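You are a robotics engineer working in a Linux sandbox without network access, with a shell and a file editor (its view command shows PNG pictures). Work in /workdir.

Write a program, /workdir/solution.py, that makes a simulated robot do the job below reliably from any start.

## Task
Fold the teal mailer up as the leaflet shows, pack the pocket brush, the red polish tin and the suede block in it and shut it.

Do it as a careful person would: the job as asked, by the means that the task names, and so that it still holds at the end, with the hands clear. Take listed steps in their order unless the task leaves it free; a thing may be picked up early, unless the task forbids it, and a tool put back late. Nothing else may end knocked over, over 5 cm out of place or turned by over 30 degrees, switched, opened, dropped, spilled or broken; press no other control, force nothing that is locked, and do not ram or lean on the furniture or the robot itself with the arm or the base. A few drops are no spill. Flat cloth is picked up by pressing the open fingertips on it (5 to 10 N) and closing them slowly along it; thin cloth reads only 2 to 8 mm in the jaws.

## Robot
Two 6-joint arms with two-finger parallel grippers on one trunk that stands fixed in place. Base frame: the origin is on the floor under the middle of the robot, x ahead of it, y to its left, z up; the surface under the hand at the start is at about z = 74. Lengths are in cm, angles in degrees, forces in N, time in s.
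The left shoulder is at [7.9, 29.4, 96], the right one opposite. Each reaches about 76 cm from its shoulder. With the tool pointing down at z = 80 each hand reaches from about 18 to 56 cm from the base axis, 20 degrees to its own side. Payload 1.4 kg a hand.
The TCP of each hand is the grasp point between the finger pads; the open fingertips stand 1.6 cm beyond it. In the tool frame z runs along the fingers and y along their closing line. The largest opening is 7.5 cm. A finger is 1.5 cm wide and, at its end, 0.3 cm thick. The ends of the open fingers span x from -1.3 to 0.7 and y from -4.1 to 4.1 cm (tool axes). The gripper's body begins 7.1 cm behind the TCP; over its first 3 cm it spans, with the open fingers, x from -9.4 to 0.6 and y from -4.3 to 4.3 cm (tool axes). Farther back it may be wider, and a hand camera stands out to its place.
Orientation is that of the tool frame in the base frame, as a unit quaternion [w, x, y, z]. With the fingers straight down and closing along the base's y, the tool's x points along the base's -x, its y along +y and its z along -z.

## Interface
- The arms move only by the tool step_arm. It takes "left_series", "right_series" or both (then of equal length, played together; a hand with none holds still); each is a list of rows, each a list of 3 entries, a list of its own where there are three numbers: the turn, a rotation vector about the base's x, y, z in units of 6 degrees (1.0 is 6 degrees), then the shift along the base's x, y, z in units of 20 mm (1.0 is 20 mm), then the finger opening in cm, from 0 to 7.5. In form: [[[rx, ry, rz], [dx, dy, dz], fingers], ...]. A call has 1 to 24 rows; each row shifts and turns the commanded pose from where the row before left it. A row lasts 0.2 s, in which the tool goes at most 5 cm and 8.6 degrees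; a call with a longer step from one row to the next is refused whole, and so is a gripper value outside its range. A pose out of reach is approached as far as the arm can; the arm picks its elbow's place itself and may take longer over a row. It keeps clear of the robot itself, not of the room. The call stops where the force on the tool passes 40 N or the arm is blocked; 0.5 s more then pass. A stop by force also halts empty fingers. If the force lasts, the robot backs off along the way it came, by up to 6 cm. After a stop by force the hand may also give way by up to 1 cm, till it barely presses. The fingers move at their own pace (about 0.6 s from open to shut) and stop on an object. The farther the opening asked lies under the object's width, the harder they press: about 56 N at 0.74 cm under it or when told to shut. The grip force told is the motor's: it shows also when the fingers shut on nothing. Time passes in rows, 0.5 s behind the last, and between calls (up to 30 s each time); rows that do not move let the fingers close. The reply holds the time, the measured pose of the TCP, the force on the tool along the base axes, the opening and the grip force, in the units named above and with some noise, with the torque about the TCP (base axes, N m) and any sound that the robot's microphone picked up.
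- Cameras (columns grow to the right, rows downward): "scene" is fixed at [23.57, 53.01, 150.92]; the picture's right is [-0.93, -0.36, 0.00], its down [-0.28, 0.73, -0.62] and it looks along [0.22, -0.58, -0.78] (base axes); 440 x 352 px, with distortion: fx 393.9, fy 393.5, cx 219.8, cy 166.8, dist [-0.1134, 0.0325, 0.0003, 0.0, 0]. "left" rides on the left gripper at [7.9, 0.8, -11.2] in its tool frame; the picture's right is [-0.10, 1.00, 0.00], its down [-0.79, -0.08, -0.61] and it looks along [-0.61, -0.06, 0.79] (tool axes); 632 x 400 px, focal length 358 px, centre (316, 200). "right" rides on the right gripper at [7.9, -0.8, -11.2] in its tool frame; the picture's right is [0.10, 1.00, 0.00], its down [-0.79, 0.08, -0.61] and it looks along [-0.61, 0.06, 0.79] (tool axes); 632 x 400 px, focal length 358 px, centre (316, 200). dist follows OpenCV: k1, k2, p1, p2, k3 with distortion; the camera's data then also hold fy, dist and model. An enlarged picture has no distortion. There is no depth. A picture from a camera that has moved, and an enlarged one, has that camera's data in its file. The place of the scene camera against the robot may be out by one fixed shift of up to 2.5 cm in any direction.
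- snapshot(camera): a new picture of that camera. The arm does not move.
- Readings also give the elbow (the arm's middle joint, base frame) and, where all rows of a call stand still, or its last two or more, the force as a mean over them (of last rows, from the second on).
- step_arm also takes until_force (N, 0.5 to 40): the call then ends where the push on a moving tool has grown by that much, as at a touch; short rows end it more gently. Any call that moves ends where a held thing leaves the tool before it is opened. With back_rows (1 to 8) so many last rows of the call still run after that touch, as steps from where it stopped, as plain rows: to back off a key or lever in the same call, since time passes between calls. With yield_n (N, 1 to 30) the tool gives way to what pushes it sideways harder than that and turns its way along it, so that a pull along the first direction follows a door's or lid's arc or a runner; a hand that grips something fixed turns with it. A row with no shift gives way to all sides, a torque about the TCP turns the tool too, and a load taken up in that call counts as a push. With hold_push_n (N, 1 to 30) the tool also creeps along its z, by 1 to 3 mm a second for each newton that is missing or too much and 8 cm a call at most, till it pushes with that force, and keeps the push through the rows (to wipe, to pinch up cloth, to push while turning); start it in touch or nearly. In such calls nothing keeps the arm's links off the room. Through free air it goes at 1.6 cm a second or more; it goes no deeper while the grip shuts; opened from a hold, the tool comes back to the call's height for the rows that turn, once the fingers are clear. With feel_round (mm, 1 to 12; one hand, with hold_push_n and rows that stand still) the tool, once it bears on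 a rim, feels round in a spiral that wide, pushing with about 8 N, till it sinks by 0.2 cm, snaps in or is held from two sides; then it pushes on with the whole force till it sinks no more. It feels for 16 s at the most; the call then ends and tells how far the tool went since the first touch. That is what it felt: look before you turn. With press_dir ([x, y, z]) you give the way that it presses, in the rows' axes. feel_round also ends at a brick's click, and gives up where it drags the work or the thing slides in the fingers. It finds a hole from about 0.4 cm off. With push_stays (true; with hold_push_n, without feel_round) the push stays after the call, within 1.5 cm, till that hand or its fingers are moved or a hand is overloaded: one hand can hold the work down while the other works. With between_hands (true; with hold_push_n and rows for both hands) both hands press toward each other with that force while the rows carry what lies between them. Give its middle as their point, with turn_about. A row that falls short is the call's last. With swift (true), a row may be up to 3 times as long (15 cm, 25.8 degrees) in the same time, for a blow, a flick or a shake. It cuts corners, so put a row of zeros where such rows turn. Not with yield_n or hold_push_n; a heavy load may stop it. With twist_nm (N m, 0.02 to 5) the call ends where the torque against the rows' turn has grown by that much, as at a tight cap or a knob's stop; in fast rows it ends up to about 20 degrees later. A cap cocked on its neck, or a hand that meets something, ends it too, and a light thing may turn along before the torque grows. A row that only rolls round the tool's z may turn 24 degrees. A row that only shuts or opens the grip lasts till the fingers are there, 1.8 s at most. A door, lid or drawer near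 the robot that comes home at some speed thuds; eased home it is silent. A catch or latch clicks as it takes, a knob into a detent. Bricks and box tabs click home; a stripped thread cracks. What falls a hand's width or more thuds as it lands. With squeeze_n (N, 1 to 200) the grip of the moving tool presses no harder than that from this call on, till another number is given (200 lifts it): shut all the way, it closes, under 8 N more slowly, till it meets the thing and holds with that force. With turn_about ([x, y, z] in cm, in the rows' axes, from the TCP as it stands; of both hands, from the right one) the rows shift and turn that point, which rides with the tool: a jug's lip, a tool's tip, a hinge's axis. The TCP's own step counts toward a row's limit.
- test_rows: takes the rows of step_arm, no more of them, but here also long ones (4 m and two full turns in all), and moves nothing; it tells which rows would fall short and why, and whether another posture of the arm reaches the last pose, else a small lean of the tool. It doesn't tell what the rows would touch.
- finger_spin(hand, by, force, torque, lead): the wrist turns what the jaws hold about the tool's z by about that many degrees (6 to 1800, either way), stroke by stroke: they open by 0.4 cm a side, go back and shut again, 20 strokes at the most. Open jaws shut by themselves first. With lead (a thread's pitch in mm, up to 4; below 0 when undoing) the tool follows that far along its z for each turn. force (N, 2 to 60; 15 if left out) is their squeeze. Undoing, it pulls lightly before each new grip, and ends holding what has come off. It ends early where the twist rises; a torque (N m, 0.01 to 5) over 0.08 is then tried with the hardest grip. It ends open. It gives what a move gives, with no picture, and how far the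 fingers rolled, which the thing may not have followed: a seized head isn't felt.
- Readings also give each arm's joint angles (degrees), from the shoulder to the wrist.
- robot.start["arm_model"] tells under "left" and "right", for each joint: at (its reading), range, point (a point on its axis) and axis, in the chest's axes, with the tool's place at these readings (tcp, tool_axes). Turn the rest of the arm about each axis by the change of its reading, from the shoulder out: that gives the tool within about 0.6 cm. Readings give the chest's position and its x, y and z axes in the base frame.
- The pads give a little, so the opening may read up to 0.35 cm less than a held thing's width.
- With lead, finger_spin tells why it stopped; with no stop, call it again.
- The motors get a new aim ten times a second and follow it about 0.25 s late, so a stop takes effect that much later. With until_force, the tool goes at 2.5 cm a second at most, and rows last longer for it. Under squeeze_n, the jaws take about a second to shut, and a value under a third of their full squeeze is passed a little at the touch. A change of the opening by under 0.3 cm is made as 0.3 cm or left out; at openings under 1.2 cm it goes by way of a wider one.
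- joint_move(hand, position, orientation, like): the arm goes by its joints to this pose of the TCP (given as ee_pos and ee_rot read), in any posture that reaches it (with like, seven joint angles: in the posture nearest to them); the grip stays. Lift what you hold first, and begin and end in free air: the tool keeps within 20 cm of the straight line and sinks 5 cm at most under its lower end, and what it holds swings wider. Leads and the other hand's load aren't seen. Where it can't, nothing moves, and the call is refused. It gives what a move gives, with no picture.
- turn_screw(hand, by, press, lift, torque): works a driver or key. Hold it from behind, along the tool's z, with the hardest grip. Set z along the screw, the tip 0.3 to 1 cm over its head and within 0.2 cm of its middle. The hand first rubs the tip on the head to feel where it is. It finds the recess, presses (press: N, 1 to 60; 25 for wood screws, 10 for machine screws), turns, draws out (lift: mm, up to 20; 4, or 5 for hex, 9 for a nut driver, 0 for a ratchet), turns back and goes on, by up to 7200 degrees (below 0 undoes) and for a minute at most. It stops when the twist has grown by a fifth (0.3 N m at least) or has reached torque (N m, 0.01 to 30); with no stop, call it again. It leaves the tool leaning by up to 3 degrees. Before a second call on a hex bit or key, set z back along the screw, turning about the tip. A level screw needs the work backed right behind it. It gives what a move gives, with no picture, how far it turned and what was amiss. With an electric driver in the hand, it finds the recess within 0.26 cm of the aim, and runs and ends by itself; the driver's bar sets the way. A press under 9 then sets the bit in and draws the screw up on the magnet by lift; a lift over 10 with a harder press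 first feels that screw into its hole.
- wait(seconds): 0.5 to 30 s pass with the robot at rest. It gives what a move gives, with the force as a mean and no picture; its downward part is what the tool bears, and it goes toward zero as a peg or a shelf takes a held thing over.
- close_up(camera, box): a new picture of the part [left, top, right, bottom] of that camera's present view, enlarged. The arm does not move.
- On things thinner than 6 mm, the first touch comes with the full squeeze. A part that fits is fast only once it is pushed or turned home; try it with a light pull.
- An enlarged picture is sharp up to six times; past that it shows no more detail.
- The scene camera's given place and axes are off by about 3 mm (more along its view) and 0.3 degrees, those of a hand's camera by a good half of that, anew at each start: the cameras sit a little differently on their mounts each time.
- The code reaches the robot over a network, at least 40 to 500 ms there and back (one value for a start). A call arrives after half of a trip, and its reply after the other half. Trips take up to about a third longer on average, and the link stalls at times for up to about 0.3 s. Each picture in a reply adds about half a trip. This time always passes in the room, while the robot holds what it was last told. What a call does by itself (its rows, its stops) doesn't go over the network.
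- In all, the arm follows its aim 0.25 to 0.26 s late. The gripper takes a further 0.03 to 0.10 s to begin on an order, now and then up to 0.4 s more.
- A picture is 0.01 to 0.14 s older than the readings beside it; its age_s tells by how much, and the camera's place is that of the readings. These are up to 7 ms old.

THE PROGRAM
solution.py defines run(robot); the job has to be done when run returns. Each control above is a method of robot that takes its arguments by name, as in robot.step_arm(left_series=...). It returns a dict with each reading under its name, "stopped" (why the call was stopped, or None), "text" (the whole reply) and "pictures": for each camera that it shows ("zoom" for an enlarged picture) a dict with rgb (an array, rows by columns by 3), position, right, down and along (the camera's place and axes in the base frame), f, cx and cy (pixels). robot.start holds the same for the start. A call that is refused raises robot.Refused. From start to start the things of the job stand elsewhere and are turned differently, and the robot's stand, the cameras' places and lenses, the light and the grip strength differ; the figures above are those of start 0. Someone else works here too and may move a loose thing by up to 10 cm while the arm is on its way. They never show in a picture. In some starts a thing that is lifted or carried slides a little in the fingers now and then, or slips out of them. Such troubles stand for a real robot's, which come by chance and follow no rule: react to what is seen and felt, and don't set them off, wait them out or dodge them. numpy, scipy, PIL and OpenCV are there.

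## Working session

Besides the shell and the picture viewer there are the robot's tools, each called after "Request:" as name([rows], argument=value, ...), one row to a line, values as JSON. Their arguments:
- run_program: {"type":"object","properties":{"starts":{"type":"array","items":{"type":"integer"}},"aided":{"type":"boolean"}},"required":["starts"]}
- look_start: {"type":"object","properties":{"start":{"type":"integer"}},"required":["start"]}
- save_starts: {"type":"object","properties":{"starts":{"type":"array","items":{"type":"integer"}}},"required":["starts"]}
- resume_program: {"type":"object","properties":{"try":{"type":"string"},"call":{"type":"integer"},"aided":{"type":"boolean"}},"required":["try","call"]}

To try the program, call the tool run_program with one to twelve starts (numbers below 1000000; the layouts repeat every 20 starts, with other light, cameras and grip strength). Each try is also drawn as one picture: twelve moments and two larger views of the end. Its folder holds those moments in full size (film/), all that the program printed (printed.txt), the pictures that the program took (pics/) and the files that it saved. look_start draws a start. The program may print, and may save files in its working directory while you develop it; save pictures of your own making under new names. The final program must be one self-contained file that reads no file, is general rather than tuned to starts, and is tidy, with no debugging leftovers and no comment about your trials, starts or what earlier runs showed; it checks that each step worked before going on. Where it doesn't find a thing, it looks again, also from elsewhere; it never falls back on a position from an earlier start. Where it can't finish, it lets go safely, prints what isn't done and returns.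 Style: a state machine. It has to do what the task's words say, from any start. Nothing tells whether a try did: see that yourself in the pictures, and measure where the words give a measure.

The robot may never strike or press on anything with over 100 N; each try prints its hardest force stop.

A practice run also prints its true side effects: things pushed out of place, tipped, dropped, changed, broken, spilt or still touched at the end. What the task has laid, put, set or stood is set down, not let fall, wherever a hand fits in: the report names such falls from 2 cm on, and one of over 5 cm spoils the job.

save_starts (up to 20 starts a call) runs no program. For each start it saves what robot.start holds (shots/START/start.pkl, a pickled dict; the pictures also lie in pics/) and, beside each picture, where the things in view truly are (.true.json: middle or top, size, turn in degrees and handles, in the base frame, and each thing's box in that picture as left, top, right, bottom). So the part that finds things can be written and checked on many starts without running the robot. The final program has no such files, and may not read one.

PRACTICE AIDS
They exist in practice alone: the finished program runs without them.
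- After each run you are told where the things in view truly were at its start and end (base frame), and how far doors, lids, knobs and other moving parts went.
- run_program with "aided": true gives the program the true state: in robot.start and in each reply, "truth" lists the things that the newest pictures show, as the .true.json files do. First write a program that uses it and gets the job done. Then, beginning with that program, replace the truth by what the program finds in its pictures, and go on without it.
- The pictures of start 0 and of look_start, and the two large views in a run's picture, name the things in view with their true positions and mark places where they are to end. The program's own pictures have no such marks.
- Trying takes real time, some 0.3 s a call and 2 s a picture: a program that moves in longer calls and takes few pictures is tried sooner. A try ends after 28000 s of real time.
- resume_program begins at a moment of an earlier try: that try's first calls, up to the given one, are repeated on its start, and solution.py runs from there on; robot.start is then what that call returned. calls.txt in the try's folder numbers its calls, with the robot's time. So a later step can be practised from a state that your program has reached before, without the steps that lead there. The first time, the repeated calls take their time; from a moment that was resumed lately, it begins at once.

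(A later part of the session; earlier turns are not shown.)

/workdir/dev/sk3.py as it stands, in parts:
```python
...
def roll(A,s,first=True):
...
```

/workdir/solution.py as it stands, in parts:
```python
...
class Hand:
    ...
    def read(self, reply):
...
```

Request:
run_program(starts=[0,1,2,3,4,5,6,7,8,9], aided=true)

```text
start 0: the program crashed; ended at 1 s after 2 calls; force stops 0; side effects: none; picture: runs/065_start0/film.png
truly, at the start (base frame, cm): teal mailer middle [34.1, 3.6, 74.1], turned -84.0 degrees; pocket brush middle [56.4, 25.4, 75.0], turned -64.0 degrees; teal mailer inside top [34.5, 3.7, 74.2], turned -84.0 degrees; red polish tin middle [49.7, -10.9, 74.9], turned -119.0 degrees; suede block middle [40.3, -20.6, 74.9], turned -17.0 degrees; teal mailer left inner wall middle [32.4, 19.8, 74.1], turned to -0.0 degrees (shut 90.0, open 0.0); teal mailer left wall top middle [32.7, 17.1, 74.1], turned to -0.0 degrees (shut 90.0, open 0.0); teal mailer left outer wall middle [33.0, 14.3, 74.1], turned to -0.0 degrees (shut 90.0, open 0.0); teal mailer left back ear middle [40.3, 14.3, 74.1], turned to 0.0 degrees (shut 90.0, open 0.0); teal mailer left front ear middle [25.8, 12.7, 74.1], turned to -0.0 degrees (shut 90.0, open 0.0); teal mailer left lid wing middle [48.0, 14.3, 74.1], turned to 0.0 degrees (shut 90.0, open 0.0); teal mailer back wall middle [41.5, 4.4, 74.1], turned to -0.0 degrees (shut 90.0, open 0.0); teal mailer front wall middle [26.7, 2.9, 74.1], turned to 0.0 degrees (shut 90.0, open 0.0); teal mailer right inner wall middle [35.8, -12.6, 74.1], turned to -0.0 degrees (shut 90.0, open 0.0); teal mailer right wall top middle [35.5, -9.8, 74.1], turned to -0.0 degrees (shut 90.0, open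 0.0); teal mailer right front ear middle [27.9, -7.0, 74.1], turned to -0.0 degrees (shut 90.0, open 0.0)
truly, at the end (base frame, cm): teal mailer middle [34.1, 3.6, 74.1], turned -84.0 degrees; pocket brush middle [56.4, 25.4, 75.0], turned -64.0 degrees; teal mailer inside top [34.5, 3.7, 74.2], turned -84.0 degrees; red polish tin middle [49.7, -10.9, 74.9], turned -119.0 degrees; suede block middle [40.3, -20.6, 74.9], turned -17.0 degrees; teal mailer left outer wall middle [33.0, 14.3, 74.1], turned to -0.0 degrees (shut 90.0, open 0.0); teal mailer left wall top middle [32.7, 17.1, 74.1], turned to -0.0 degrees (shut 90.0, open 0.0); teal mailer left front ear middle [25.8, 12.7, 74.1], turned to -0.0 degrees (shut 90.0, open 0.0); teal mailer left inner wall middle [32.4, 19.8, 74.1], turned to -0.0 degrees (shut 90.0, open 0.0); teal mailer right inner wall middle [35.8, -12.6, 74.1], turned to -0.0 degrees (shut 90.0, open 0.0); teal mailer right wall top middle [35.5, -9.8, 74.1], turned to -0.0 degrees (shut 90.0, open 0.0); teal mailer right front ear middle [27.9, -7.0, 74.1], turned to -0.0 degrees (shut 90.0, open 0.0); teal mailer right outer wall middle [35.2, -7.0, 74.1], turned to -0.0 degrees (shut 90.0, open 0.0); teal mailer left back ear middle [40.3, 14.3, 74.1], turned to 0.0 degrees (shut 90.0, open 0.0); teal mailer front wall middle [26.7, 2.9, 74.1], turned to 0.0 degrees (shut 90.0, open 0.0); teal mailer back wall middle [41.5, 4.4, 74.1], turned to -0.0 degrees (shut 90.0, open 0.0)
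truly, parts that move: teal mailer left inner wall turns from 90 (shut) to 0 (open) degrees: -0 at the start, -0 to -0 on the way, -0 at the end; teal mailer left wall top turns from 90 (shut) to 0 (open) degrees: -0 at the start, -0 to -0 on the way, -0 at the end; teal mailer left outer wall turns from 90 (shut) to 0 (open) degrees: -0 at the start, -0 to -0 on the way, -0 at the end; teal mailer left back ear turns from 90 (shut) to 0 (open) degrees: 0 at the start, 0 to 0 on the way, 0 at the end; teal mailer left front ear turns from 90 (shut) to 0 (open) degrees: -0 at the start, -0 to -0 on the way, -0 at the end; teal mailer left lid wing turns from 90 (shut) to 0 (open) degrees: 0 at the start, 0 to 0 on the way, 0 at the end; teal mailer back wall turns from 90 (shut) to 0 (open) degrees: -0 at the start, -0 to -0 on the way, -0 at the end; teal mailer front wall turns from 90 (shut) to 0 (open) degrees: 0 at the start, 0 to 0 on the way, 0 at the end
Traceback (most recent call last):
  File "solution.py", line 411, in run
    for h in H.values(): snap(h)
                         ~~~~^^^
  File "solution.py", line 408, in snap
    def snap(h): keep(h,robot.snapshot(camera=h.name),h.name)
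                 ~~~~^^^^^^^^^^^^^^^^^^^^^^^^^^^^^^^^^^^^^^^^
  File "solution.py", line 404, in keep
    if h: h.read(r)
          ~~~~~~^^^
  File "solution.py", line 131, in read
    rotation = Rotation.from_quat(np.roll(reply[f'{self.name}_ee_rot'], -1)).as_matrix()
                                          ~~~~~^^^^^^^^^^^^^^^^^^^^^^^
KeyError: 'left_ee_rot'

start 1: the program crashed; ended at 2 s after 2 calls; force stops 0; side effects: none; picture: runs/065_start1/film.png
truly, at the start (base frame, cm): teal mailer middle [43.2, -2.6, 74.1], turned -100.0 degrees; pocket brush middle [62.7, 31.4, 75.0], turned 105.0 degrees; teal mailer inside top [43.6, -2.7, 74.2], turned -100.0 degrees; red polish tin middle [57.3, -35.2, 74.9], turned -175.0 degrees; suede block middle [68.3, -20.0, 74.9], turned -95.0 degrees; teal mailer right inner wall middle [40.3, -18.7, 74.1], turned to -0.0 degrees (shut 90.0, open 0.0); teal mailer right wall top middle [40.8, -16.0, 74.1], turned to -0.0 degrees (shut 90.0, open 0.0); teal mailer left front ear middle [37.8, 8.4, 74.1], turned to -0.0 degrees (shut 90.0, open 0.0); teal mailer right front ear middle [34.2, -11.1, 74.1], turned to -0.0 degrees (shut 90.0, open 0.0); teal mailer right outer wall middle [41.3, -13.2, 74.1], turned to -0.0 degrees (shut 90.0, open 0.0); teal mailer front wall middle [35.9, -1.3, 74.1], turned to 0.0 degrees (shut 90.0, open 0.0); teal mailer left outer wall middle [45.1, 7.9, 74.1], turned to -0.0 degrees (shut 90.0, open 0.0); teal mailer left wall top middle [45.6, 10.7, 74.1], turned to -0.0 degrees (shut 90.0, open 0.0); teal mailer right back ear middle [48.6, -13.7, 74.1], turned to 0.0 degrees (shut 90.0, open 0.0); teal mailer left inner wall middle [46.1, 13.4, 74.1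], turned to -0.0 degrees (shut 90.0, open 0.0); teal mailer left back ear middle [52.1, 5.8, 74.1], turned to 0.0 degrees (shut 90.0, open 0.0)
truly, at the end (base frame, cm): teal mailer middle [43.2, -2.6, 74.1], turned -100.0 degrees; pocket brush middle [62.7, 31.4, 75.0], turned 105.0 degrees; teal mailer inside top [43.6, -2.7, 74.2], turned -100.0 degrees; red polish tin middle [57.3, -35.2, 74.9], turned -175.0 degrees; suede block middle [68.3, -20.0, 74.9], turned -95.0 degrees; teal mailer right front ear middle [34.2, -11.1, 74.1], turned to -0.0 degrees (shut 90.0, open 0.0); teal mailer left front ear middle [37.8, 8.4, 74.1], turned to -0.0 degrees (shut 90.0, open 0.0); teal mailer right wall top middle [40.8, -16.0, 74.1], turned to -0.0 degrees (shut 90.0, open 0.0); teal mailer right inner wall middle [40.3, -18.7, 74.1], turned to -0.0 degrees (shut 90.0, open 0.0); teal mailer right outer wall middle [41.3, -13.2, 74.1], turned to -0.0 degrees (shut 90.0, open 0.0); teal mailer front wall middle [35.9, -1.3, 74.1], turned to 0.0 degrees (shut 90.0, open 0.0); teal mailer left inner wall middle [46.1, 13.4, 74.1], turned to -0.0 degrees (shut 90.0, open 0.0); teal mailer left wall top middle [45.6, 10.7, 74.1], turned to -0.0 degrees (shut 90.0, open 0.0); teal mailer left outer wall middle [45.1, 7.9, 74.1], turned to -0.0 degrees (shut 90.0, open 0.0); teal mailer right back ear middle [48.6, -13.7, 74.1], turned to 0.0 degrees (shut 90.0, open 0.0); teal mailer back wall middle [50.5, -4.0, 74.1], turned to -0.0 degrees (shut 90.0, open 0.0)
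truly, parts that move: teal mailer right inner wall turns from 90 (shut) to 0 (open) degrees: -0 at the start, -0 to -0 on the way, -0 at the end; teal mailer right wall top turns from 90 (shut) to 0 (open) degrees: -0 at the start, -0 to -0 on the way, -0 at the end; teal mailer left front ear turns from 90 (shut) to 0 (open) degrees: -0 at the start, -0 to -0 on the way, -0 at the end; teal mailer right front ear turns from 90 (shut) to 0 (open) degrees: -0 at the start, -0 to -0 on the way, -0 at the end; teal mailer right outer wall turns from 90 (shut) to 0 (open) degrees: -0 at the start, -0 to -0 on the way, -0 at the end; teal mailer front wall turns from 90 (shut) to 0 (open) degrees: 0 at the start, 0 to 0 on the way, 0 at the end; teal mailer left outer wall turns from 90 (shut) to 0 (open) degrees: -0 at the start, -0 to -0 on the way, -0 at the end; teal mailer left wall top turns from 90 (shut) to 0 (open) degrees: -0 at the start, -0 to -0 on the way, -0 at the end
Traceback (most recent call last):
  File "solution.py", line 411, in run
    for h in H.values(): snap(h)
                         ~~~~^^^
  File "solution.py", line 408, in snap
    def snap(h): keep(h,robot.snapshot(camera=h.name),h.name)
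                 ~~~~^^^^^^^^^^^^^^^^^^^^^^^^^^^^^^^^^^^^^^^^
  File "solution.py", line 404, in keep
    if h: h.read(r)
          ~~~~~~^^^
  File "solution.py", line 131, in read
    rotation = Rotation.from_quat(np.roll(reply[f'{self.name}_ee_rot'], -1)).as_matrix()
                                          ~~~~~^^^^^^^^^^^^^^^^^^^^^^^
KeyError: 'left_ee_rot'

start 2: the program crashed; ended at 2 s after 2 calls; force stops 0; side effects: none; picture: runs/065_start2/film.png
truly, at the start (base frame, cm): teal mailer middle [27.7, 1.3, 74.1], turned -120.0 degrees; pocket brush middle [59.6, 28.2, 75.0], turned -168.0 degrees; teal mailer inside top [28.0, 1.1, 74.2], turned -120.0 degrees; red polish tin middle [56.0, -24.0, 74.9], turned 126.0 degrees; suede block middle [38.0, -26.0, 74.9], turned -173.0 degrees; teal mailer left outer wall middle [33.0, 10.5, 74.1], turned to -0.0 degrees (shut 90.0, open 0.0); teal mailer left wall top middle [34.4, 13.0, 74.1], turned to -0.0 degrees (shut 90.0, open 0.0); teal mailer left back ear middle [38.9, 6.2, 74.1], turned to 0.0 degrees (shut 90.0, open 0.0); teal mailer left front ear middle [26.3, 13.5, 74.1], turned to -0.0 degrees (shut 90.0, open 0.0); teal mailer left inner wall middle [35.8, 15.4, 74.1], turned to -0.0 degrees (shut 90.0, open 0.0); teal mailer back wall middle [34.1, -2.5, 74.1], turned to -0.0 degrees (shut 90.0, open 0.0); teal mailer front wall middle [21.3, 5.0, 74.1], turned to 0.0 degrees (shut 90.0, open 0.0); teal mailer left lid wing middle [45.2, 1.7, 74.1], turned to 0.0 degrees (shut 90.0, open 0.0); teal mailer lid middle [40.5, -6.1, 74.1], turned to -0.0 degrees (shut 90.0, open 0.0); teal mailer right lid wing middle [36.0, -14.1, 74.1], turned to 0.0 degrees (shut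 90.0, open 0.0); teal mailer right back ear middle [29.0, -11.0, 74.1], turned to 0.0 degrees (shut 90.0, open 0.0)
truly, at the end (base frame, cm): teal mailer middle [27.7, 1.3, 74.1], turned -120.0 degrees; pocket brush middle [59.6, 28.2, 75.0], turned -168.0 degrees; teal mailer inside top [28.0, 1.1, 74.2], turned -120.0 degrees; red polish tin middle [56.0, -24.0, 74.9], turned 126.0 degrees; suede block middle [38.0, -26.0, 74.9], turned -173.0 degrees; teal mailer left front ear middle [26.3, 13.5, 74.1], turned to -0.0 degrees (shut 90.0, open 0.0); teal mailer right back ear middle [29.0, -11.0, 74.1], turned to 0.0 degrees (shut 90.0, open 0.0); teal mailer left wall top middle [34.4, 13.0, 74.1], turned to -0.0 degrees (shut 90.0, open 0.0); teal mailer left outer wall middle [33.0, 10.5, 74.1], turned to -0.0 degrees (shut 90.0, open 0.0); teal mailer right lid wing middle [36.0, -14.1, 74.1], turned to 0.0 degrees (shut 90.0, open 0.0); teal mailer left inner wall middle [35.8, 15.4, 74.1], turned to -0.0 degrees (shut 90.0, open 0.0); teal mailer right wall top middle [20.9, -10.5, 74.1], turned to -0.0 degrees (shut 90.0, open 0.0); teal mailer right outer wall middle [22.3, -8.0, 74.1], turned to -0.0 degrees (shut 90.0, open 0.0); teal mailer right inner wall middle [19.5, -12.8, 74.1], turned to -0.0 degrees (shut 90.0, open 0.0); teal mailer left back ear middle [38.9, 6.2, 74.1], turned to 0.0 degrees (shut 90.0, open 0.0); teal mailer front wall middle [21.3, 5.0, 74.1], turned to 0.0 degrees (shut 90.0, open 0.0)
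truly, parts that move: teal mailer left outer wall turns from 90 (shut) to 0 (open) degrees: -0 at the start, -0 to -0 on the way, -0 at the end; teal mailer left wall top turns from 90 (shut) to 0 (open) degrees: -0 at the start, -0 to -0 on the way, -0 at the end; teal mailer left back ear turns from 90 (shut) to 0 (open) degrees: 0 at the start, 0 to 0 on the way, 0 at the end; teal mailer left front ear turns from 90 (shut) to 0 (open) degrees: -0 at the start, -0 to -0 on the way, -0 at the end; teal mailer left inner wall turns from 90 (shut) to 0 (open) degrees: -0 at the start, -0 to -0 on the way, -0 at the end; teal mailer back wall turns from 90 (shut) to 0 (open) degrees: -0 at the start, -0 to -0 on the way, -0 at the end; teal mailer front wall turns from 90 (shut) to 0 (open) degrees: 0 at the start, 0 to 0 on the way, 0 at the end; teal mailer left lid wing turns from 90 (shut) to 0 (open) degrees: 0 at the start, 0 to 0 on the way, 0 at the end
Traceback (most recent call last):
  File "solution.py", line 411, in run
    for h in H.values(): snap(h)
                         ~~~~^^^
  File "solution.py", line 408, in snap
    def snap(h): keep(h,robot.snapshot(camera=h.name),h.name)
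                 ~~~~^^^^^^^^^^^^^^^^^^^^^^^^^^^^^^^^^^^^^^^^
  File "solution.py", line 404, in keep
    if h: h.read(r)
          ~~~~~~^^^
  File "solution.py", line 131, in read
    rotation = Rotation.from_quat(np.roll(reply[f'{self.name}_ee_rot'], -1)).as_matrix()
                                          ~~~~~^^^^^^^^^^^^^^^^^^^^^^^
KeyError: 'left_ee_rot'

start 3: the program crashed; ended at 2 s after 2 calls; force stops 0; side effects: none; picture: runs/065_start3/film.png
truly, at the start (base frame, cm): teal mailer middle [28.2, -7.1, 74.1], turned -118.0 degrees; pocket brush middle [50.3, 16.8, 75.0], turned -76.0 degrees; teal mailer inside top [28.6, -7.3, 74.2], turned -118.0 degrees; red polish tin middle [56.4, -25.9, 74.9], turned -64.0 degrees; suede block middle [43.7, -28.9, 74.9], turned 125.0 degrees; teal mailer left inner wall middle [35.9, 7.3, 74.1], turned to -0.0 degrees (shut 90.0, open 0.0); teal mailer left wall top middle [34.6, 4.8, 74.1], turned to -0.0 degrees (shut 90.0, open 0.0); teal mailer right back ear middle [30.0, -19.3, 74.1], turned to 0.0 degrees (shut 90.0, open 0.0); teal mailer left outer wall middle [33.2, 2.3, 74.1], turned to -0.0 degrees (shut 90.0, open 0.0); teal mailer right lid wing middle [37.1, -22.2, 74.1], turned to 0.0 degrees (shut 90.0, open 0.0); teal mailer left front ear middle [26.5, 5.1, 74.1], turned to -0.0 degrees (shut 90.0, open 0.0); teal mailer right wall top middle [21.9, -19.1, 74.1], turned to -0.0 degrees (shut 90.0, open 0.0); teal mailer right inner wall middle [20.6, -21.5, 74.1], turned to -0.0 degrees (shut 90.0, open 0.0); teal mailer right outer wall middle [23.2, -16.6, 74.1], turned to -0.0 degrees (shut 90.0, open 0.0); teal mailer left back ear middle [39.3, -1.8, 74.1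], turned to 0.0 degrees (shut 90.0, open 0.0); teal mailer back wall middle [34.8, -10.6, 74.1], turned to -0.0 degrees (shut 90.0, open 0.0)
truly, at the end (base frame, cm): teal mailer middle [28.2, -7.1, 74.1], turned -118.0 degrees; pocket brush middle [50.3, 16.8, 75.0], turned -76.0 degrees; teal mailer inside top [28.6, -7.3, 74.2], turned -118.0 degrees; red polish tin middle [56.4, -25.9, 74.9], turned -64.0 degrees; suede block middle [43.7, -28.9, 74.9], turned 125.0 degrees; teal mailer right back ear middle [30.0, -19.3, 74.1], turned to 0.0 degrees (shut 90.0, open 0.0); teal mailer back wall middle [34.8, -10.6, 74.1], turned to -0.0 degrees (shut 90.0, open 0.0); teal mailer right outer wall middle [23.2, -16.6, 74.1], turned to -0.0 degrees (shut 90.0, open 0.0); teal mailer right wall top middle [21.9, -19.1, 74.1], turned to -0.0 degrees (shut 90.0, open 0.0); teal mailer left inner wall middle [35.9, 7.3, 74.1], turned to -0.0 degrees (shut 90.0, open 0.0); teal mailer right lid wing middle [37.1, -22.2, 74.1], turned to 0.0 degrees (shut 90.0, open 0.0); teal mailer left front ear middle [26.5, 5.1, 74.1], turned to -0.0 degrees (shut 90.0, open 0.0); teal mailer lid middle [41.3, -14.0, 74.1], turned to -0.0 degrees (shut 90.0, open 0.0); teal mailer left wall top middle [34.6, 4.8, 74.1], turned to -0.0 degrees (shut 90.0, open 0.0); teal mailer right inner wall middle [20.6, -21.5, 74.1], turned to -0.0 degrees (shut 90.0, open 0.0); teal mailer right front ear middle [17.2, -12.5, 74.1], turned to -0.0 degrees (shut 90.0, open 0.0)
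truly, parts that move: teal mailer left inner wall turns from 90 (shut) to 0 (open) degrees: -0 at the start, -0 to -0 on the way, -0 at the end; teal mailer left wall top turns from 90 (shut) to 0 (open) degrees: -0 at the start, -0 to -0 on the way, -0 at the end; teal mailer right back ear turns from 90 (shut) to 0 (open) degrees: 0 at the start, 0 to 0 on the way, 0 at the end; teal mailer left outer wall turns from 90 (shut) to 0 (open) degrees: -0 at the start, -0 to -0 on the way, -0 at the end; teal mailer right lid wing turns from 90 (shut) to 0 (open) degrees: 0 at the start, 0 to 0 on the way, 0 at the end; teal mailer left front ear turns from 90 (shut) to 0 (open) degrees: -0 at the start, -0 to -0 on the way, -0 at the end; teal mailer right wall top turns from 90 (shut) to 0 (open) degrees: -0 at the start, -0 to -0 on the way, -0 at the end; teal mailer right inner wall turns from 90 (shut) to 0 (open) degrees: -0 at the start, -0 to -0 on the way, -0 at the end
Traceback (most recent call last):
  File "solution.py", line 411, in run
    for h in H.values(): snap(h)
                         ~~~~^^^
  File "solution.py", line 408, in snap
    def snap(h): keep(h,robot.snapshot(camera=h.name),h.name)
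                 ~~~~^^^^^^^^^^^^^^^^^^^^^^^^^^^^^^^^^^^^^^^^
  File "solution.py", line 404, in keep
    if h: h.read(r)
          ~~~~~~^^^
  File "solution.py", line 131, in read
    rotation = Rotation.from_quat(np.roll(reply[f'{self.name}_ee_rot'], -1)).as_matrix()
                                          ~~~~~^^^^^^^^^^^^^^^^^^^^^^^
KeyError: 'left_ee_rot'

start 4: the program crashed; ended at 3 s after 2 calls; force stops 0; side effects: none; picture: runs/065_start4/film.png
truly, at the start (base frame, cm): teal mailer middle [47.2, 13.2, 74.1], turned -113.0 degrees; pocket brush middle [64.8, 30.8, 75.0], turned -81.0 degrees; teal mailer inside top [47.6, 13.0, 74.2], turned -113.0 degrees; red polish tin middle [62.8, -3.9, 74.9], turned -29.0 degrees; teal mailer front wall middle [40.4, 16.1, 74.1], turned to 0.0 degrees (shut 90.0, open 0.0); teal mailer right front ear middle [36.6, 6.9, 74.1], turned to -0.0 degrees (shut 90.0, open 0.0); teal mailer left front ear middle [44.4, 25.1, 74.1], turned to -0.0 degrees (shut 90.0, open 0.0); teal mailer right outer wall middle [43.0, 3.3, 74.1], turned to -0.0 degrees (shut 90.0, open 0.0); teal mailer right wall top middle [41.9, 0.7, 74.1], turned to -0.0 degrees (shut 90.0, open 0.0); teal mailer right inner wall middle [40.9, -1.8, 74.1], turned to -0.0 degrees (shut 90.0, open 0.0); teal mailer left outer wall middle [51.4, 23.0, 74.1], turned to -0.0 degrees (shut 90.0, open 0.0); teal mailer left wall top middle [52.5, 25.6, 74.1], turned to -0.0 degrees (shut 90.0, open 0.0); teal mailer back wall middle [54.1, 10.2, 74.1], turned to -0.0 degrees (shut 90.0, open 0.0); teal mailer right back ear middle [50.0, 1.2, 74.1], turned to 0.0 degrees (shut 90.0, open 0.0); teal mailer left inner wall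 middle [53.6, 28.2, 74.1], turned to -0.0 degrees (shut 90.0, open 0.0); teal mailer left back ear middle [57.8, 19.5, 74.1], turned to 0.0 degrees (shut 90.0, open 0.0)
truly, at the end (base frame, cm): teal mailer middle [47.2, 13.2, 74.1], turned -113.0 degrees; pocket brush middle [64.8, 30.8, 75.0], turned -81.0 degrees; teal mailer inside top [47.6, 13.0, 74.2], turned -113.0 degrees; red polish tin middle [62.8, -3.9, 74.9], turned -29.0 degrees; suede block middle [70.9, -20.6, 74.9], turned 25.0 degrees; teal mailer front wall middle [40.4, 16.1, 74.1], turned to 0.0 degrees (shut 90.0, open 0.0); teal mailer right front ear middle [36.6, 6.9, 74.1], turned to -0.0 degrees (shut 90.0, open 0.0); teal mailer right inner wall middle [40.9, -1.8, 74.1], turned to -0.0 degrees (shut 90.0, open 0.0); teal mailer right outer wall middle [43.0, 3.3, 74.1], turned to -0.0 degrees (shut 90.0, open 0.0); teal mailer left front ear middle [44.4, 25.1, 74.1], turned to -0.0 degrees (shut 90.0, open 0.0); teal mailer right wall top middle [41.9, 0.7, 74.1], turned to -0.0 degrees (shut 90.0, open 0.0); teal mailer left outer wall middle [51.4, 23.0, 74.1], turned to -0.0 degrees (shut 90.0, open 0.0); teal mailer right back ear middle [50.0, 1.2, 74.1], turned to 0.0 degrees (shut 90.0, open 0.0); teal mailer back wall middle [54.1, 10.2, 74.1], turned to -0.0 degrees (shut 90.0, open 0.0); teal mailer left wall top middle [52.5, 25.6, 74.1], turned to -0.0 degrees (shut 90.0, open 0.0); teal mailer left inner wall middle [53.6, 28.2, 74.1], turned to -0.0 degrees (shut 90.0, open 0.0)
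truly, parts that move: teal mailer front wall turns from 90 (shut) to 0 (open) degrees: 0 at the start, 0 to 0 on the way, 0 at the end; teal mailer right front ear turns from 90 (shut) to 0 (open) degrees: -0 at the start, -0 to -0 on the way, -0 at the end; teal mailer left front ear turns from 90 (shut) to 0 (open) degrees: -0 at the start, -0 to -0 on the way, -0 at the end; teal mailer right outer wall turns from 90 (shut) to 0 (open) degrees: -0 at the start, -0 to -0 on the way, -0 at the end; teal mailer right wall top turns from 90 (shut) to 0 (open) degrees: -0 at the start, -0 to -0 on the way, -0 at the end; teal mailer right inner wall turns from 90 (shut) to 0 (open) degrees: -0 at the start, -0 to -0 on the way, -0 at the end; teal mailer left outer wall turns from 90 (shut) to 0 (open) degrees: -0 at the start, -0 to -0 on the way, -0 at the end; teal mailer left wall top turns from 90 (shut) to 0 (open) degrees: -0 at the start, -0 to -0 on the way, -0 at the end
Traceback (most recent call last):
  File "solution.py", line 411, in run
    for h in H.values(): snap(h)
                         ~~~~^^^
  File "solution.py", line 408, in snap
    def snap(h): keep(h,robot.snapshot(camera=h.name),h.name)
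                 ~~~~^^^^^^^^^^^^^^^^^^^^^^^^^^^^^^^^^^^^^^^^
  File "solution.py", line 404, in keep
    if h: h.read(r)
          ~~~~~~^^^
  File "solution.py", line 131, in read
    rotation = Rotation.from_quat(np.roll(reply[f'{self.name}_ee_rot'], -1)).as_matrix()
                                          ~~~~~^^^^^^^^^^^^^^^^^^^^^^^
KeyError: 'left_ee_rot'

start 5: the program crashed; ended at 2 s after 2 calls; force stops 0; side effects: none; picture: runs/065_start5/film.png
truly, at the start (base frame, cm): teal mailer middle [45.9, 37.7, 74.1], turned -50.0 degrees; pocket brush middle [52.7, -6.2, 75.0], turned 30.0 degrees; teal mailer inside top [46.2, 37.9, 74.2], turned -50.0 degrees; red polish tin middle [40.6, -10.0, 74.9], turned 143.0 degrees; suede block middle [39.2, -21.5, 74.9], turned 146.0 degrees; teal mailer front wall middle [40.3, 32.9, 74.1], turned to 0.0 degrees (shut 90.0, open 0.0); teal mailer left front ear middle [34.0, 40.6, 74.1], turned to -0.0 degrees (shut 90.0, open 0.0); teal mailer right front ear middle [46.7, 25.4, 74.1], turned to -0.0 degrees (shut 90.0, open 0.0); teal mailer left outer wall middle [39.1, 45.9, 74.1], turned to -0.0 degrees (shut 90.0, open 0.0); teal mailer left wall top middle [37.3, 48.1, 74.1], turned to -0.0 degrees (shut 90.0, open 0.0); teal mailer left inner wall middle [35.5, 50.2, 74.1], turned to -0.0 degrees (shut 90.0, open 0.0); teal mailer right outer wall middle [52.8, 29.5, 74.1], turned to -0.0 degrees (shut 90.0, open 0.0); teal mailer right wall top middle [54.6, 27.3, 74.1], turned to -0.0 degrees (shut 90.0, open 0.0); teal mailer back wall middle [51.7, 42.5, 74.1], turned to -0.0 degrees (shut 90.0, open 0.0); teal mailer left back ear middle [45.2, 50.0, 74.1], turned to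 0.0 degrees (shut 90.0, open 0.0); teal mailer right inner wall middle [56.4, 25.2, 74.1], turned to -0.0 degrees (shut 90.0, open 0.0)
truly, at the end (base frame, cm): teal mailer middle [45.9, 37.7, 74.1], turned -50.0 degrees; pocket brush middle [52.7, -6.2, 75.0], turned 30.0 degrees; teal mailer inside top [46.2, 37.9, 74.2], turned -50.0 degrees; red polish tin middle [40.6, -10.0, 74.9], turned 143.0 degrees; suede block middle [39.2, -21.5, 74.9], turned 146.0 degrees; teal mailer right front ear middle [46.7, 25.4, 74.1], turned to -0.0 degrees (shut 90.0, open 0.0); teal mailer front wall middle [40.3, 32.9, 74.1], turned to 0.0 degrees (shut 90.0, open 0.0); teal mailer left front ear middle [34.0, 40.6, 74.1], turned to -0.0 degrees (shut 90.0, open 0.0); teal mailer right outer wall middle [52.8, 29.5, 74.1], turned to -0.0 degrees (shut 90.0, open 0.0); teal mailer right wall top middle [54.6, 27.3, 74.1], turned to -0.0 degrees (shut 90.0, open 0.0); teal mailer right inner wall middle [56.4, 25.2, 74.1], turned to -0.0 degrees (shut 90.0, open 0.0); teal mailer left outer wall middle [39.1, 45.9, 74.1], turned to -0.0 degrees (shut 90.0, open 0.0); teal mailer right back ear middle [57.9, 34.7, 74.1], turned to 0.0 degrees (shut 90.0, open 0.0); teal mailer back wall middle [51.7, 42.5, 74.1], turned to -0.0 degrees (shut 90.0, open 0.0); teal mailer left inner wall middle [35.5, 50.2, 74.1], turned to -0.0 degrees (shut 90.0, open 0.0); teal mailer left back ear middle [45.2, 50.0, 74.1], turned to 0.0 degrees (shut 90.0, open 0.0)
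truly, parts that move: teal mailer front wall turns from 90 (shut) to 0 (open) degrees: 0 at the start, 0 to 0 on the way, 0 at the end; teal mailer left front ear turns from 90 (shut) to 0 (open) degrees: -0 at the start, -0 to -0 on the way, -0 at the end; teal mailer right front ear turns from 90 (shut) to 0 (open) degrees: -0 at the start, -0 to -0 on the way, -0 at the end; teal mailer left outer wall turns from 90 (shut) to 0 (open) degrees: -0 at the start, -0 to -0 on the way, -0 at the end; teal mailer left wall top turns from 90 (shut) to 0 (open) degrees: -0 at the start, -0 to -0 on the way, -0 at the end; teal mailer left inner wall turns from 90 (shut) to 0 (open) degrees: -0 at the start, -0 to -0 on the way, -0 at the end; teal mailer right outer wall turns from 90 (shut) to 0 (open) degrees: -0 at the start, -0 to -0 on the way, -0 at the end; teal mailer right wall top turns from 90 (shut) to 0 (open) degrees: -0 at the start, -0 to -0 on the way, -0 at the end
Traceback (most recent call last):
  File "solution.py", line 411, in run
    for h in H.values(): snap(h)
                         ~~~~^^^
  File "solution.py", line 408, in snap
    def snap(h): keep(h,robot.snapshot(camera=h.name),h.name)
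                 ~~~~^^^^^^^^^^^^^^^^^^^^^^^^^^^^^^^^^^^^^^^^
  File "solution.py", line 404, in keep
    if h: h.read(r)
          ~~~~~~^^^
  File "solution.py", line 131, in read
    rotation = Rotation.from_quat(np.roll(reply[f'{self.name}_ee_rot'], -1)).as_matrix()
                                          ~~~~~^^^^^^^^^^^^^^^^^^^^^^^
KeyError: 'left_ee_rot'

start 6: the program crashed; ended at 2 s after 2 calls; force stops 0; side effects: none; picture: runs/065_start6/film.png
truly, at the start (base frame, cm): teal mailer middle [33.6, 7.0, 74.1], turned -150.0 degrees; pocket brush middle [40.5, 40.7, 75.0], turned 95.0 degrees; teal mailer inside top [33.8, 6.7, 74.2], turned -150.0 degrees; red polish tin middle [40.3, -29.8, 74.9], turned -51.0 degrees; suede block middle [42.9, -21.3, 74.9], turned 6.0 degrees; teal mailer left front ear middle [38.5, 18.3, 74.1], turned to -0.0 degrees (shut 90.0, open 0.0); teal mailer front wall middle [29.9, 13.5, 74.1], turned to 0.0 degrees (shut 90.0, open 0.0); teal mailer left outer wall middle [42.8, 12.4, 74.1], turned to -0.0 degrees (shut 90.0, open 0.0); teal mailer left wall top middle [45.3, 13.8, 74.1], turned to -0.0 degrees (shut 90.0, open 0.0); teal mailer left inner wall middle [47.7, 15.2, 74.1], turned to -0.0 degrees (shut 90.0, open 0.0); teal mailer right lid wing middle [33.1, -10.4, 74.1], turned to 0.0 degrees (shut 90.0, open 0.0); teal mailer left back ear middle [45.8, 5.7, 74.1], turned to 0.0 degrees (shut 90.0, open 0.0); teal mailer right back ear middle [28.6, -4.2, 74.1], turned to 0.0 degrees (shut 90.0, open 0.0); teal mailer back wall middle [37.3, 0.6, 74.1], turned to -0.0 degrees (shut 90.0, open 0.0); teal mailer right front ear middle [21.3, 8.4, 74.1], turned to -0.0 degrees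 (shut 90.0, open 0.0); teal mailer lid middle [41.0, -5.8, 74.1], turned to -0.0 degrees (shut 90.0, open 0.0)
truly, at the end (base frame, cm): teal mailer middle [33.6, 7.0, 74.1], turned -150.0 degrees; pocket brush middle [40.5, 40.7, 75.0], turned 95.0 degrees; teal mailer inside top [33.8, 6.7, 74.2], turned -150.0 degrees; red polish tin middle [40.3, -29.8, 74.9], turned -51.0 degrees; suede block middle [42.9, -21.3, 74.9], turned 6.0 degrees; teal mailer front wall middle [29.9, 13.5, 74.1], turned to 0.0 degrees (shut 90.0, open 0.0); teal mailer right lid wing middle [33.1, -10.4, 74.1], turned to 0.0 degrees (shut 90.0, open 0.0); teal mailer left front ear middle [38.5, 18.3, 74.1], turned to -0.0 degrees (shut 90.0, open 0.0); teal mailer right back ear middle [28.6, -4.2, 74.1], turned to 0.0 degrees (shut 90.0, open 0.0); teal mailer right front ear middle [21.3, 8.4, 74.1], turned to -0.0 degrees (shut 90.0, open 0.0); teal mailer left outer wall middle [42.8, 12.4, 74.1], turned to -0.0 degrees (shut 90.0, open 0.0); teal mailer lid middle [41.0, -5.8, 74.1], turned to -0.0 degrees (shut 90.0, open 0.0); teal mailer right outer wall middle [24.3, 1.7, 74.1], turned to -0.0 degrees (shut 90.0, open 0.0); teal mailer tuck flap middle [44.5, -11.8, 74.1], turned to -0.0 degrees (shut 90.0, open 0.0); teal mailer left wall top middle [45.3, 13.8, 74.1], turned to -0.0 degrees (shut 90.0, open 0.0); teal mailer back wall middle [37.3, 0.6, 74.1], turned to -0.0 degrees (shut 90.0, open 0.0)
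truly, parts that move: teal mailer left front ear turns from 90 (shut) to 0 (open) degrees: -0 at the start, -0 to -0 on the way, -0 at the end; teal mailer front wall turns from 90 (shut) to 0 (open) degrees: 0 at the start, 0 to 0 on the way, 0 at the end; teal mailer left outer wall turns from 90 (shut) to 0 (open) degrees: -0 at the start, -0 to -0 on the way, -0 at the end; teal mailer left wall top turns from 90 (shut) to 0 (open) degrees: -0 at the start, -0 to -0 on the way, -0 at the end; teal mailer left inner wall turns from 90 (shut) to 0 (open) degrees: -0 at the start, -0 to -0 on the way, -0 at the end; teal mailer right lid wing turns from 90 (shut) to 0 (open) degrees: 0 at the start, 0 to 0 on the way, 0 at the end; teal mailer left back ear turns from 90 (shut) to 0 (open) degrees: 0 at the start, 0 to 0 on the way, 0 at the end; teal mailer right back ear turns from 90 (shut) to 0 (open) degrees: 0 at the start, 0 to 0 on the way, 0 at the end
Traceback (most recent call last):
  File "solution.py", line 411, in run
    for h in H.values(): snap(h)
                         ~~~~^^^
  File "solution.py", line 408, in snap
    def snap(h): keep(h,robot.snapshot(camera=h.name),h.name)
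                 ~~~~^^^^^^^^^^^^^^^^^^^^^^^^^^^^^^^^^^^^^^^^
  File "solution.py", line 404, in keep
    if h: h.read(r)
          ~~~~~~^^^
  File "solution.py", line 131, in read
    rotation = Rotation.from_quat(np.roll(reply[f'{self.name}_ee_rot'], -1)).as_matrix()
                                          ~~~~~^^^^^^^^^^^^^^^^^^^^^^^
KeyError: 'left_ee_rot'

start 7: the program crashed; ended at 2 s after 2 calls; force stops 0; side effects: none; picture: runs/065_start7/film.png
truly, at the start (base frame, cm): teal mailer middle [32.3, 11.1, 74.1], turned -73.0 degrees; pocket brush middle [59.0, 40.8, 75.0], turned -9.0 degrees; teal mailer inside top [32.7, 11.2, 74.2], turned -73.0 degrees; red polish tin middle [42.6, -21.5, 74.9], turned -23.0 degrees; suede block middle [41.9, -13.3, 74.9], turned -69.0 degrees; teal mailer left outer wall middle [29.2, 21.4, 74.1], turned to -0.0 degrees (shut 90.0, open 0.0); teal mailer left back ear middle [36.4, 22.7, 74.1], turned to 0.0 degrees (shut 90.0, open 0.0); teal mailer left wall top middle [28.4, 24.1, 74.1], turned to -0.0 degrees (shut 90.0, open 0.0); teal mailer right inner wall middle [37.0, -4.5, 74.1], turned to -0.0 degrees (shut 90.0, open 0.0); teal mailer left inner wall middle [27.6, 26.7, 74.1], turned to -0.0 degrees (shut 90.0, open 0.0); teal mailer right wall top middle [36.2, -1.8, 74.1], turned to -0.0 degrees (shut 90.0, open 0.0); teal mailer right front ear middle [28.2, -0.5, 74.1], turned to -0.0 degrees (shut 90.0, open 0.0); teal mailer right outer wall middle [35.4, 0.9, 74.1], turned to -0.0 degrees (shut 90.0, open 0.0); teal mailer left front ear middle [22.5, 18.5, 74.1], turned to -0.0 degrees (shut 90.0, open 0.0); teal mailer back wall middle [39.5, 13.3, 74.1], turned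 to -0.0 degrees (shut 90.0, open 0.0); teal mailer left lid wing middle [44.0, 24.2, 74.1], turned to 0.0 degrees (shut 90.0, open 0.0)
truly, at the end (base frame, cm): teal mailer middle [32.3, 11.1, 74.1], turned -73.0 degrees; pocket brush middle [59.0, 40.8, 75.0], turned -9.0 degrees; teal mailer inside top [32.7, 11.2, 74.2], turned -73.0 degrees; red polish tin middle [42.6, -21.5, 74.9], turned -23.0 degrees; suede block middle [41.9, -13.3, 74.9], turned -69.0 degrees; teal mailer left outer wall middle [29.2, 21.4, 74.1], turned to -0.0 degrees (shut 90.0, open 0.0); teal mailer front wall middle [25.2, 9.0, 74.1], turned to 0.0 degrees (shut 90.0, open 0.0); teal mailer left front ear middle [22.5, 18.5, 74.1], turned to -0.0 degrees (shut 90.0, open 0.0); teal mailer left wall top middle [28.4, 24.1, 74.1], turned to -0.0 degrees (shut 90.0, open 0.0); teal mailer back wall middle [39.5, 13.3, 74.1], turned to -0.0 degrees (shut 90.0, open 0.0); teal mailer left back ear middle [36.4, 22.7, 74.1], turned to 0.0 degrees (shut 90.0, open 0.0); teal mailer left inner wall middle [27.6, 26.7, 74.1], turned to -0.0 degrees (shut 90.0, open 0.0); teal mailer right inner wall middle [37.0, -4.5, 74.1], turned to -0.0 degrees (shut 90.0, open 0.0); teal mailer right wall top middle [36.2, -1.8, 74.1], turned to -0.0 degrees (shut 90.0, open 0.0); teal mailer right front ear middle [28.2, -0.5, 74.1], turned to -0.0 degrees (shut 90.0, open 0.0); teal mailer right outer wall middle [35.4, 0.9, 74.1], turned to -0.0 degrees (shut 90.0, open 0.0)
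truly, parts that move: teal mailer left outer wall turns from 90 (shut) to 0 (open) degrees: -0 at the start, -0 to -0 on the way, -0 at the end; teal mailer left back ear turns from 90 (shut) to 0 (open) degrees: 0 at the start, 0 to 0 on the way, 0 at the end; teal mailer left wall top turns from 90 (shut) to 0 (open) degrees: -0 at the start, -0 to -0 on the way, -0 at the end; teal mailer right inner wall turns from 90 (shut) to 0 (open) degrees: -0 at the start, -0 to -0 on the way, -0 at the end; teal mailer left inner wall turns from 90 (shut) to 0 (open) degrees: -0 at the start, -0 to -0 on the way, -0 at the end; teal mailer right wall top turns from 90 (shut) to 0 (open) degrees: -0 at the start, -0 to -0 on the way, -0 at the end; teal mailer right front ear turns from 90 (shut) to 0 (open) degrees: -0 at the start, -0 to -0 on the way, -0 at the end; teal mailer right outer wall turns from 90 (shut) to 0 (open) degrees: -0 at the start, -0 to -0 on the way, -0 at the end
Traceback (most recent call last):
  File "solution.py", line 411, in run
    for h in H.values(): snap(h)
                         ~~~~^^^
  File "solution.py", line 408, in snap
    def snap(h): keep(h,robot.snapshot(camera=h.name),h.name)
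                 ~~~~^^^^^^^^^^^^^^^^^^^^^^^^^^^^^^^^^^^^^^^^
  File "solution.py", line 404, in keep
    if h: h.read(r)
          ~~~~~~^^^
  File "solution.py", line 131, in read
    rotation = Rotation.from_quat(np.roll(reply[f'{self.name}_ee_rot'], -1)).as_matrix()
                                          ~~~~~^^^^^^^^^^^^^^^^^^^^^^^
KeyError: 'left_ee_rot'

start 8: the program crashed; ended at 1 s after 2 calls; force stops 0; side effects: none; picture: runs/065_start8/film.png
truly, at the start (base frame, cm): teal mailer middle [38.0, 3.8, 74.1], turned -63.0 degrees; pocket brush middle [60.8, 28.7, 75.0], turned 73.0 degrees; teal mailer inside top [38.3, 4.0, 74.2], turned -63.0 degrees; red polish tin middle [55.6, -10.6, 74.9], turned 11.0 degrees; suede block middle [63.1, 9.1, 75.0], turned 17.0 degrees; teal mailer left inner wall middle [30.6, 18.4, 74.1], turned to -0.0 degrees (shut 90.0, open 0.0); teal mailer left wall top middle [31.9, 15.9, 74.1], turned to -0.0 degrees (shut 90.0, open 0.0); teal mailer right front ear middle [35.9, -8.3, 74.1], turned to 0.0 degrees (shut 90.0, open 0.0); teal mailer left outer wall middle [33.2, 13.4, 74.1], turned to -0.0 degrees (shut 90.0, open 0.0); teal mailer left back ear middle [40.0, 15.9, 74.1], turned to 0.0 degrees (shut 90.0, open 0.0); teal mailer front wall middle [31.3, 0.5, 74.1], turned to 0.0 degrees (shut 90.0, open 0.0); teal mailer left front ear middle [27.0, 9.4, 74.1], turned to -0.0 degrees (shut 90.0, open 0.0); teal mailer right outer wall middle [42.8, -5.8, 74.1], turned to 0.0 degrees (shut 90.0, open 0.0); teal mailer right wall top middle [44.0, -8.3, 74.1], turned to -0.0 degrees (shut 90.0, open 0.0); teal mailer left lid wing middle [47.2, 18.7, 74.1], turned to 0.0 degrees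 (shut 90.0, open 0.0); teal mailer right inner wall middle [45.3, -10.8, 74.1], turned to -0.0 degrees (shut 90.0, open 0.0)
truly, at the end (base frame, cm): teal mailer middle [38.0, 3.8, 74.1], turned -63.0 degrees; pocket brush middle [60.8, 28.7, 75.0], turned 73.0 degrees; teal mailer inside top [38.3, 4.0, 74.2], turned -63.0 degrees; red polish tin middle [55.6, -10.6, 74.9], turned 11.0 degrees; suede block middle [63.1, 9.1, 75.0], turned 17.0 degrees; teal mailer left wall top middle [31.9, 15.9, 74.1], turned to -0.0 degrees (shut 90.0, open 0.0); teal mailer left inner wall middle [30.6, 18.4, 74.1], turned to -0.0 degrees (shut 90.0, open 0.0); teal mailer left outer wall middle [33.2, 13.4, 74.1], turned to -0.0 degrees (shut 90.0, open 0.0); teal mailer left front ear middle [27.0, 9.4, 74.1], turned to -0.0 degrees (shut 90.0, open 0.0); teal mailer right front ear middle [35.9, -8.3, 74.1], turned to 0.0 degrees (shut 90.0, open 0.0); teal mailer left back ear middle [40.0, 15.9, 74.1], turned to 0.0 degrees (shut 90.0, open 0.0); teal mailer front wall middle [31.3, 0.5, 74.1], turned to 0.0 degrees (shut 90.0, open 0.0); teal mailer right wall top middle [44.0, -8.3, 74.1], turned to -0.0 degrees (shut 90.0, open 0.0); teal mailer right outer wall middle [42.8, -5.8, 74.1], turned to 0.0 degrees (shut 90.0, open 0.0); teal mailer right inner wall middle [45.3, -10.8, 74.1], turned to -0.0 degrees (shut 90.0, open 0.0); teal mailer back wall middle [44.6, 7.1, 74.1], turned to -0.0 degrees (shut 90.0, open 0.0)
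truly, parts that move: teal mailer left inner wall turns from 90 (shut) to 0 (open) degrees: -0 at the start, -0 to -0 on the way, -0 at the end; teal mailer left wall top turns from 90 (shut) to 0 (open) degrees: -0 at the start, -0 to -0 on the way, -0 at the end; teal mailer right front ear turns from 90 (shut) to 0 (open) degrees: 0 at the start, 0 to 0 on the way, 0 at the end; teal mailer left outer wall turns from 90 (shut) to 0 (open) degrees: -0 at the start, -0 to -0 on the way, -0 at the end; teal mailer left back ear turns from 90 (shut) to 0 (open) degrees: 0 at the start, 0 to 0 on the way, 0 at the end; teal mailer front wall turns from 90 (shut) to 0 (open) degrees: 0 at the start, 0 to 0 on the way, 0 at the end; teal mailer left front ear turns from 90 (shut) to 0 (open) degrees: -0 at the start, -0 to -0 on the way, -0 at the end; teal mailer right outer wall turns from 90 (shut) to 0 (open) degrees: 0 at the start, 0 to 0 on the way, 0 at the end
Traceback (most recent call last):
  File "solution.py", line 411, in run
    for h in H.values(): snap(h)
                         ~~~~^^^
  File "solution.py", line 408, in snap
    def snap(h): keep(h,robot.snapshot(camera=h.name),h.name)
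                 ~~~~^^^^^^^^^^^^^^^^^^^^^^^^^^^^^^^^^^^^^^^^
  File "solution.py", line 404, in keep
    if h: h.read(r)
          ~~~~~~^^^
  File "solution.py", line 131, in read
    rotation = Rotation.from_quat(np.roll(reply[f'{self.name}_ee_rot'], -1)).as_matrix()
                                          ~~~~~^^^^^^^^^^^^^^^^^^^^^^^
KeyError: 'left_ee_rot'

start 9: the program crashed; ended at 2 s after 2 calls; force stops 0; side effects: none; picture: runs/065_start9/film.png
truly, at the start (base frame, cm): teal mailer middle [41.1, -4.5, 74.1], turned -112.0 degrees; pocket brush middle [53.4, 19.4, 75.0], turned -10.0 degrees; teal mailer inside top [41.5, -4.6, 74.2], turned -112.0 degrees; red polish tin middle [65.1, -39.6, 74.9], turned 12.0 degrees; suede block middle [43.8, -28.6, 74.9], turned 52.0 degrees; teal mailer front wall middle [34.3, -1.7, 74.1], turned to 0.0 degrees (shut 90.0, open 0.0); teal mailer right inner wall middle [34.9, -19.5, 74.1], turned to -0.0 degrees (shut 90.0, open 0.0); teal mailer left front ear middle [38.2, 7.5, 74.1], turned to -0.0 degrees (shut 90.0, open 0.0); teal mailer right wall top middle [36.0, -17.0, 74.1], turned to -0.0 degrees (shut 90.0, open 0.0); teal mailer right outer wall middle [37.0, -14.4, 74.1], turned to -0.0 degrees (shut 90.0, open 0.0); teal mailer right front ear middle [30.6, -10.9, 74.1], turned to -0.0 degrees (shut 90.0, open 0.0); teal mailer right back ear middle [44.1, -16.4, 74.1], turned to 0.0 degrees (shut 90.0, open 0.0); teal mailer left outer wall middle [45.2, 5.4, 74.1], turned to -0.0 degrees (shut 90.0, open 0.0); teal mailer left wall top middle [46.3, 8.0, 74.1], turned to -0.0 degrees (shut 90.0, open 0.0); teal mailer right lid wing middle [51.4, -18.6, 74.1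], turned to 0.0 degrees (shut 90.0, open 0.0); teal mailer left inner wall middle [47.3, 10.6, 74.1], turned to -0.0 degrees (shut 90.0, open 0.0)
truly, at the end (base frame, cm): teal mailer middle [41.1, -4.5, 74.1], turned -112.0 degrees; pocket brush middle [53.4, 19.4, 75.0], turned -10.0 degrees; teal mailer inside top [41.5, -4.6, 74.2], turned -112.0 degrees; red polish tin middle [65.1, -39.6, 74.9], turned 12.0 degrees; suede block middle [43.8, -28.6, 74.9], turned 52.0 degrees; teal mailer right front ear middle [30.6, -10.9, 74.1], turned to -0.0 degrees (shut 90.0, open 0.0); teal mailer right wall top middle [36.0, -17.0, 74.1], turned to -0.0 degrees (shut 90.0, open 0.0); teal mailer right inner wall middle [34.9, -19.5, 74.1], turned to -0.0 degrees (shut 90.0, open 0.0); teal mailer right outer wall middle [37.0, -14.4, 74.1], turned to -0.0 degrees (shut 90.0, open 0.0); teal mailer left front ear middle [38.2, 7.5, 74.1], turned to -0.0 degrees (shut 90.0, open 0.0); teal mailer right back ear middle [44.1, -16.4, 74.1], turned to 0.0 degrees (shut 90.0, open 0.0); teal mailer front wall middle [34.3, -1.7, 74.1], turned to 0.0 degrees (shut 90.0, open 0.0); teal mailer left wall top middle [46.3, 8.0, 74.1], turned to -0.0 degrees (shut 90.0, open 0.0); teal mailer left outer wall middle [45.2, 5.4, 74.1], turned to -0.0 degrees (shut 90.0, open 0.0); teal mailer left inner wall middle [47.3, 10.6, 74.1], turned to -0.0 degrees (shut 90.0, open 0.0); teal mailer back wall middle [48.0, -7.3, 74.1], turned to -0.0 degrees (shut 90.0, open 0.0)
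truly, parts that move: teal mailer front wall turns from 90 (shut) to 0 (open) degrees: 0 at the start, 0 to 0 on the way, 0 at the end; teal mailer right inner wall turns from 90 (shut) to 0 (open) degrees: -0 at the start, -0 to -0 on the way, -0 at the end; teal mailer left front ear turns from 90 (shut) to 0 (open) degrees: -0 at the start, -0 to -0 on the way, -0 at the end; teal mailer right wall top turns from 90 (shut) to 0 (open) degrees: -0 at the start, -0 to -0 on the way, -0 at the end; teal mailer right outer wall turns from 90 (shut) to 0 (open) degrees: -0 at the start, -0 to -0 on the way, -0 at the end; teal mailer right front ear turns from 90 (shut) to 0 (open) degrees: -0 at the start, -0 to -0 on the way, -0 at the end; teal mailer right back ear turns from 90 (shut) to 0 (open) degrees: 0 at the start, 0 to 0 on the way, 0 at the end; teal mailer left outer wall turns from 90 (shut) to 0 (open) degrees: -0 at the start, -0 to -0 on the way, -0 at the end
Traceback (most recent call last):
  File "solution.py", line 411, in run
    for h in H.values(): snap(h)
                         ~~~~^^^
  File "solution.py", line 408, in snap
    def snap(h): keep(h,robot.snapshot(camera=h.name),h.name)
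                 ~~~~^^^^^^^^^^^^^^^^^^^^^^^^^^^^^^^^^^^^^^^^
  File "solution.py", line 404, in keep
    if h: h.read(r)
          ~~~~~~^^^
  File "solution.py", line 131, in read
    rotation = Rotation.from_quat(np.roll(reply[f'{self.name}_ee_rot'], -1)).as_matrix()
                                          ~~~~~^^^^^^^^^^^^^^^^^^^^^^^
KeyError: 'left_ee_rot'
```

```bash
cd /workdir
sed -i '/if h: h.read(r)/d' dev/collect.py
cat > dev/fake.py <<'E'
import pickle,sys,os,json,glob,numpy as np
from scipy.spatial.transform import Rotation as Ro
class Fake:
    Refused=type('Refused',(Exception,),{})
    def __init__(s,n):
        s.start=pickle.load(open(f'/workdir/shots/{n}/start.pkl','rb')); T={}
        for f in glob.glob(f'/workdir/shots/{n}/pics/*.true.json'):
            d=json.load(open(f))
            for t in (d if isinstance(d,list) else d.get('things',d)): T[t['name']]=t
        s.start['truth']=list(T.values()); s.r=dict(s.start); s.rows=0
    def step_arm(s,**k):
        r=s.r=dict(s.r,pictures={})
        for h in ('left','right'):
            for w,d,g in k.get(h+'_series',[]):
                assert np.linalg.norm(w)*6<=8.6 and np.linalg.norm(d)*2<=5 and 0<=g<=7.5,(w,d,g)
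                r[h+'_ee_pos']=np.array(r[h+'_ee_pos'])+2*np.array(d); r[h+'_finger_gap']=g
                r[h+'_ee_rot']=np.roll((Ro.from_rotvec(6*np.array(w),degrees=True)*Ro.from_quat(np.roll(r[h+'_ee_rot'],-1))).as_quat(),1)
        s.rows+=max(len(k.get(h+'_series',[])) for h in ('left','right'))+3
        return r
    def snapshot(s,camera): return {'pictures':{camera:s.start['pictures'][camera]},'stopped':None}
if __name__=='__main__':
    os.chdir('/tmp'); g={}; exec(compile(open('/workdir/solution.py').read(),'solution.py','exec'),g)
    for n in sys.argv[1:]: f=Fake(int(n)); g['run'](f); print(n,'rows',f.rows,end='; ')
E
cat dev/src/[a-c]_*.py dev/collect.py > solution.py; python3 dev/fake.py $(seq 0 19) 2>&1 | tail -5
python3 - <<'E'
import pickle,numpy as np
from scipy.spatial.transform import Rotation as Ro
np.set_printoptions(precision=3,suppress=True)
for h in ('left','right'):
    A=[]
    for s in range(20):
        st=pickle.load(open(f'/workdir/shots/{s}/start.pkl','rb')); c=st['pictures'][h]; R=Ro.from_quat(np.roll(st[h+'_ee_rot'],-1)).as_matrix()
        A.append(np.r_[R.T@(np.array(c['position'])-st[h+'_ee_pos']),R.T@c['along']])
    print(np.mean(A,0),np.std(A,0))
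E
```

```text
0 rows 273; 1 rows 279; 2 rows 244; 3 rows 233; 4 rows 228; 5 rows 100; 6 rows 274; 7 rows 244; 8 rows 274; 9 rows 276; 10 rows 268; 11 rows 277; 12 rows 240; 13 rows 245; 14 rows 274; 15 rows 227; 16 rows 268; 17 rows 274; 18 rows 269; 19 rows 235; [  7.887   0.762 -11.261  -0.609  -0.06    0.791] [0.071 0.056 0.016 0.001 0.001 0.001]
[  7.898  -0.778 -11.225  -0.609   0.06    0.791] [0.036 0.053 0.019 0.001 0.001 0.001]
```

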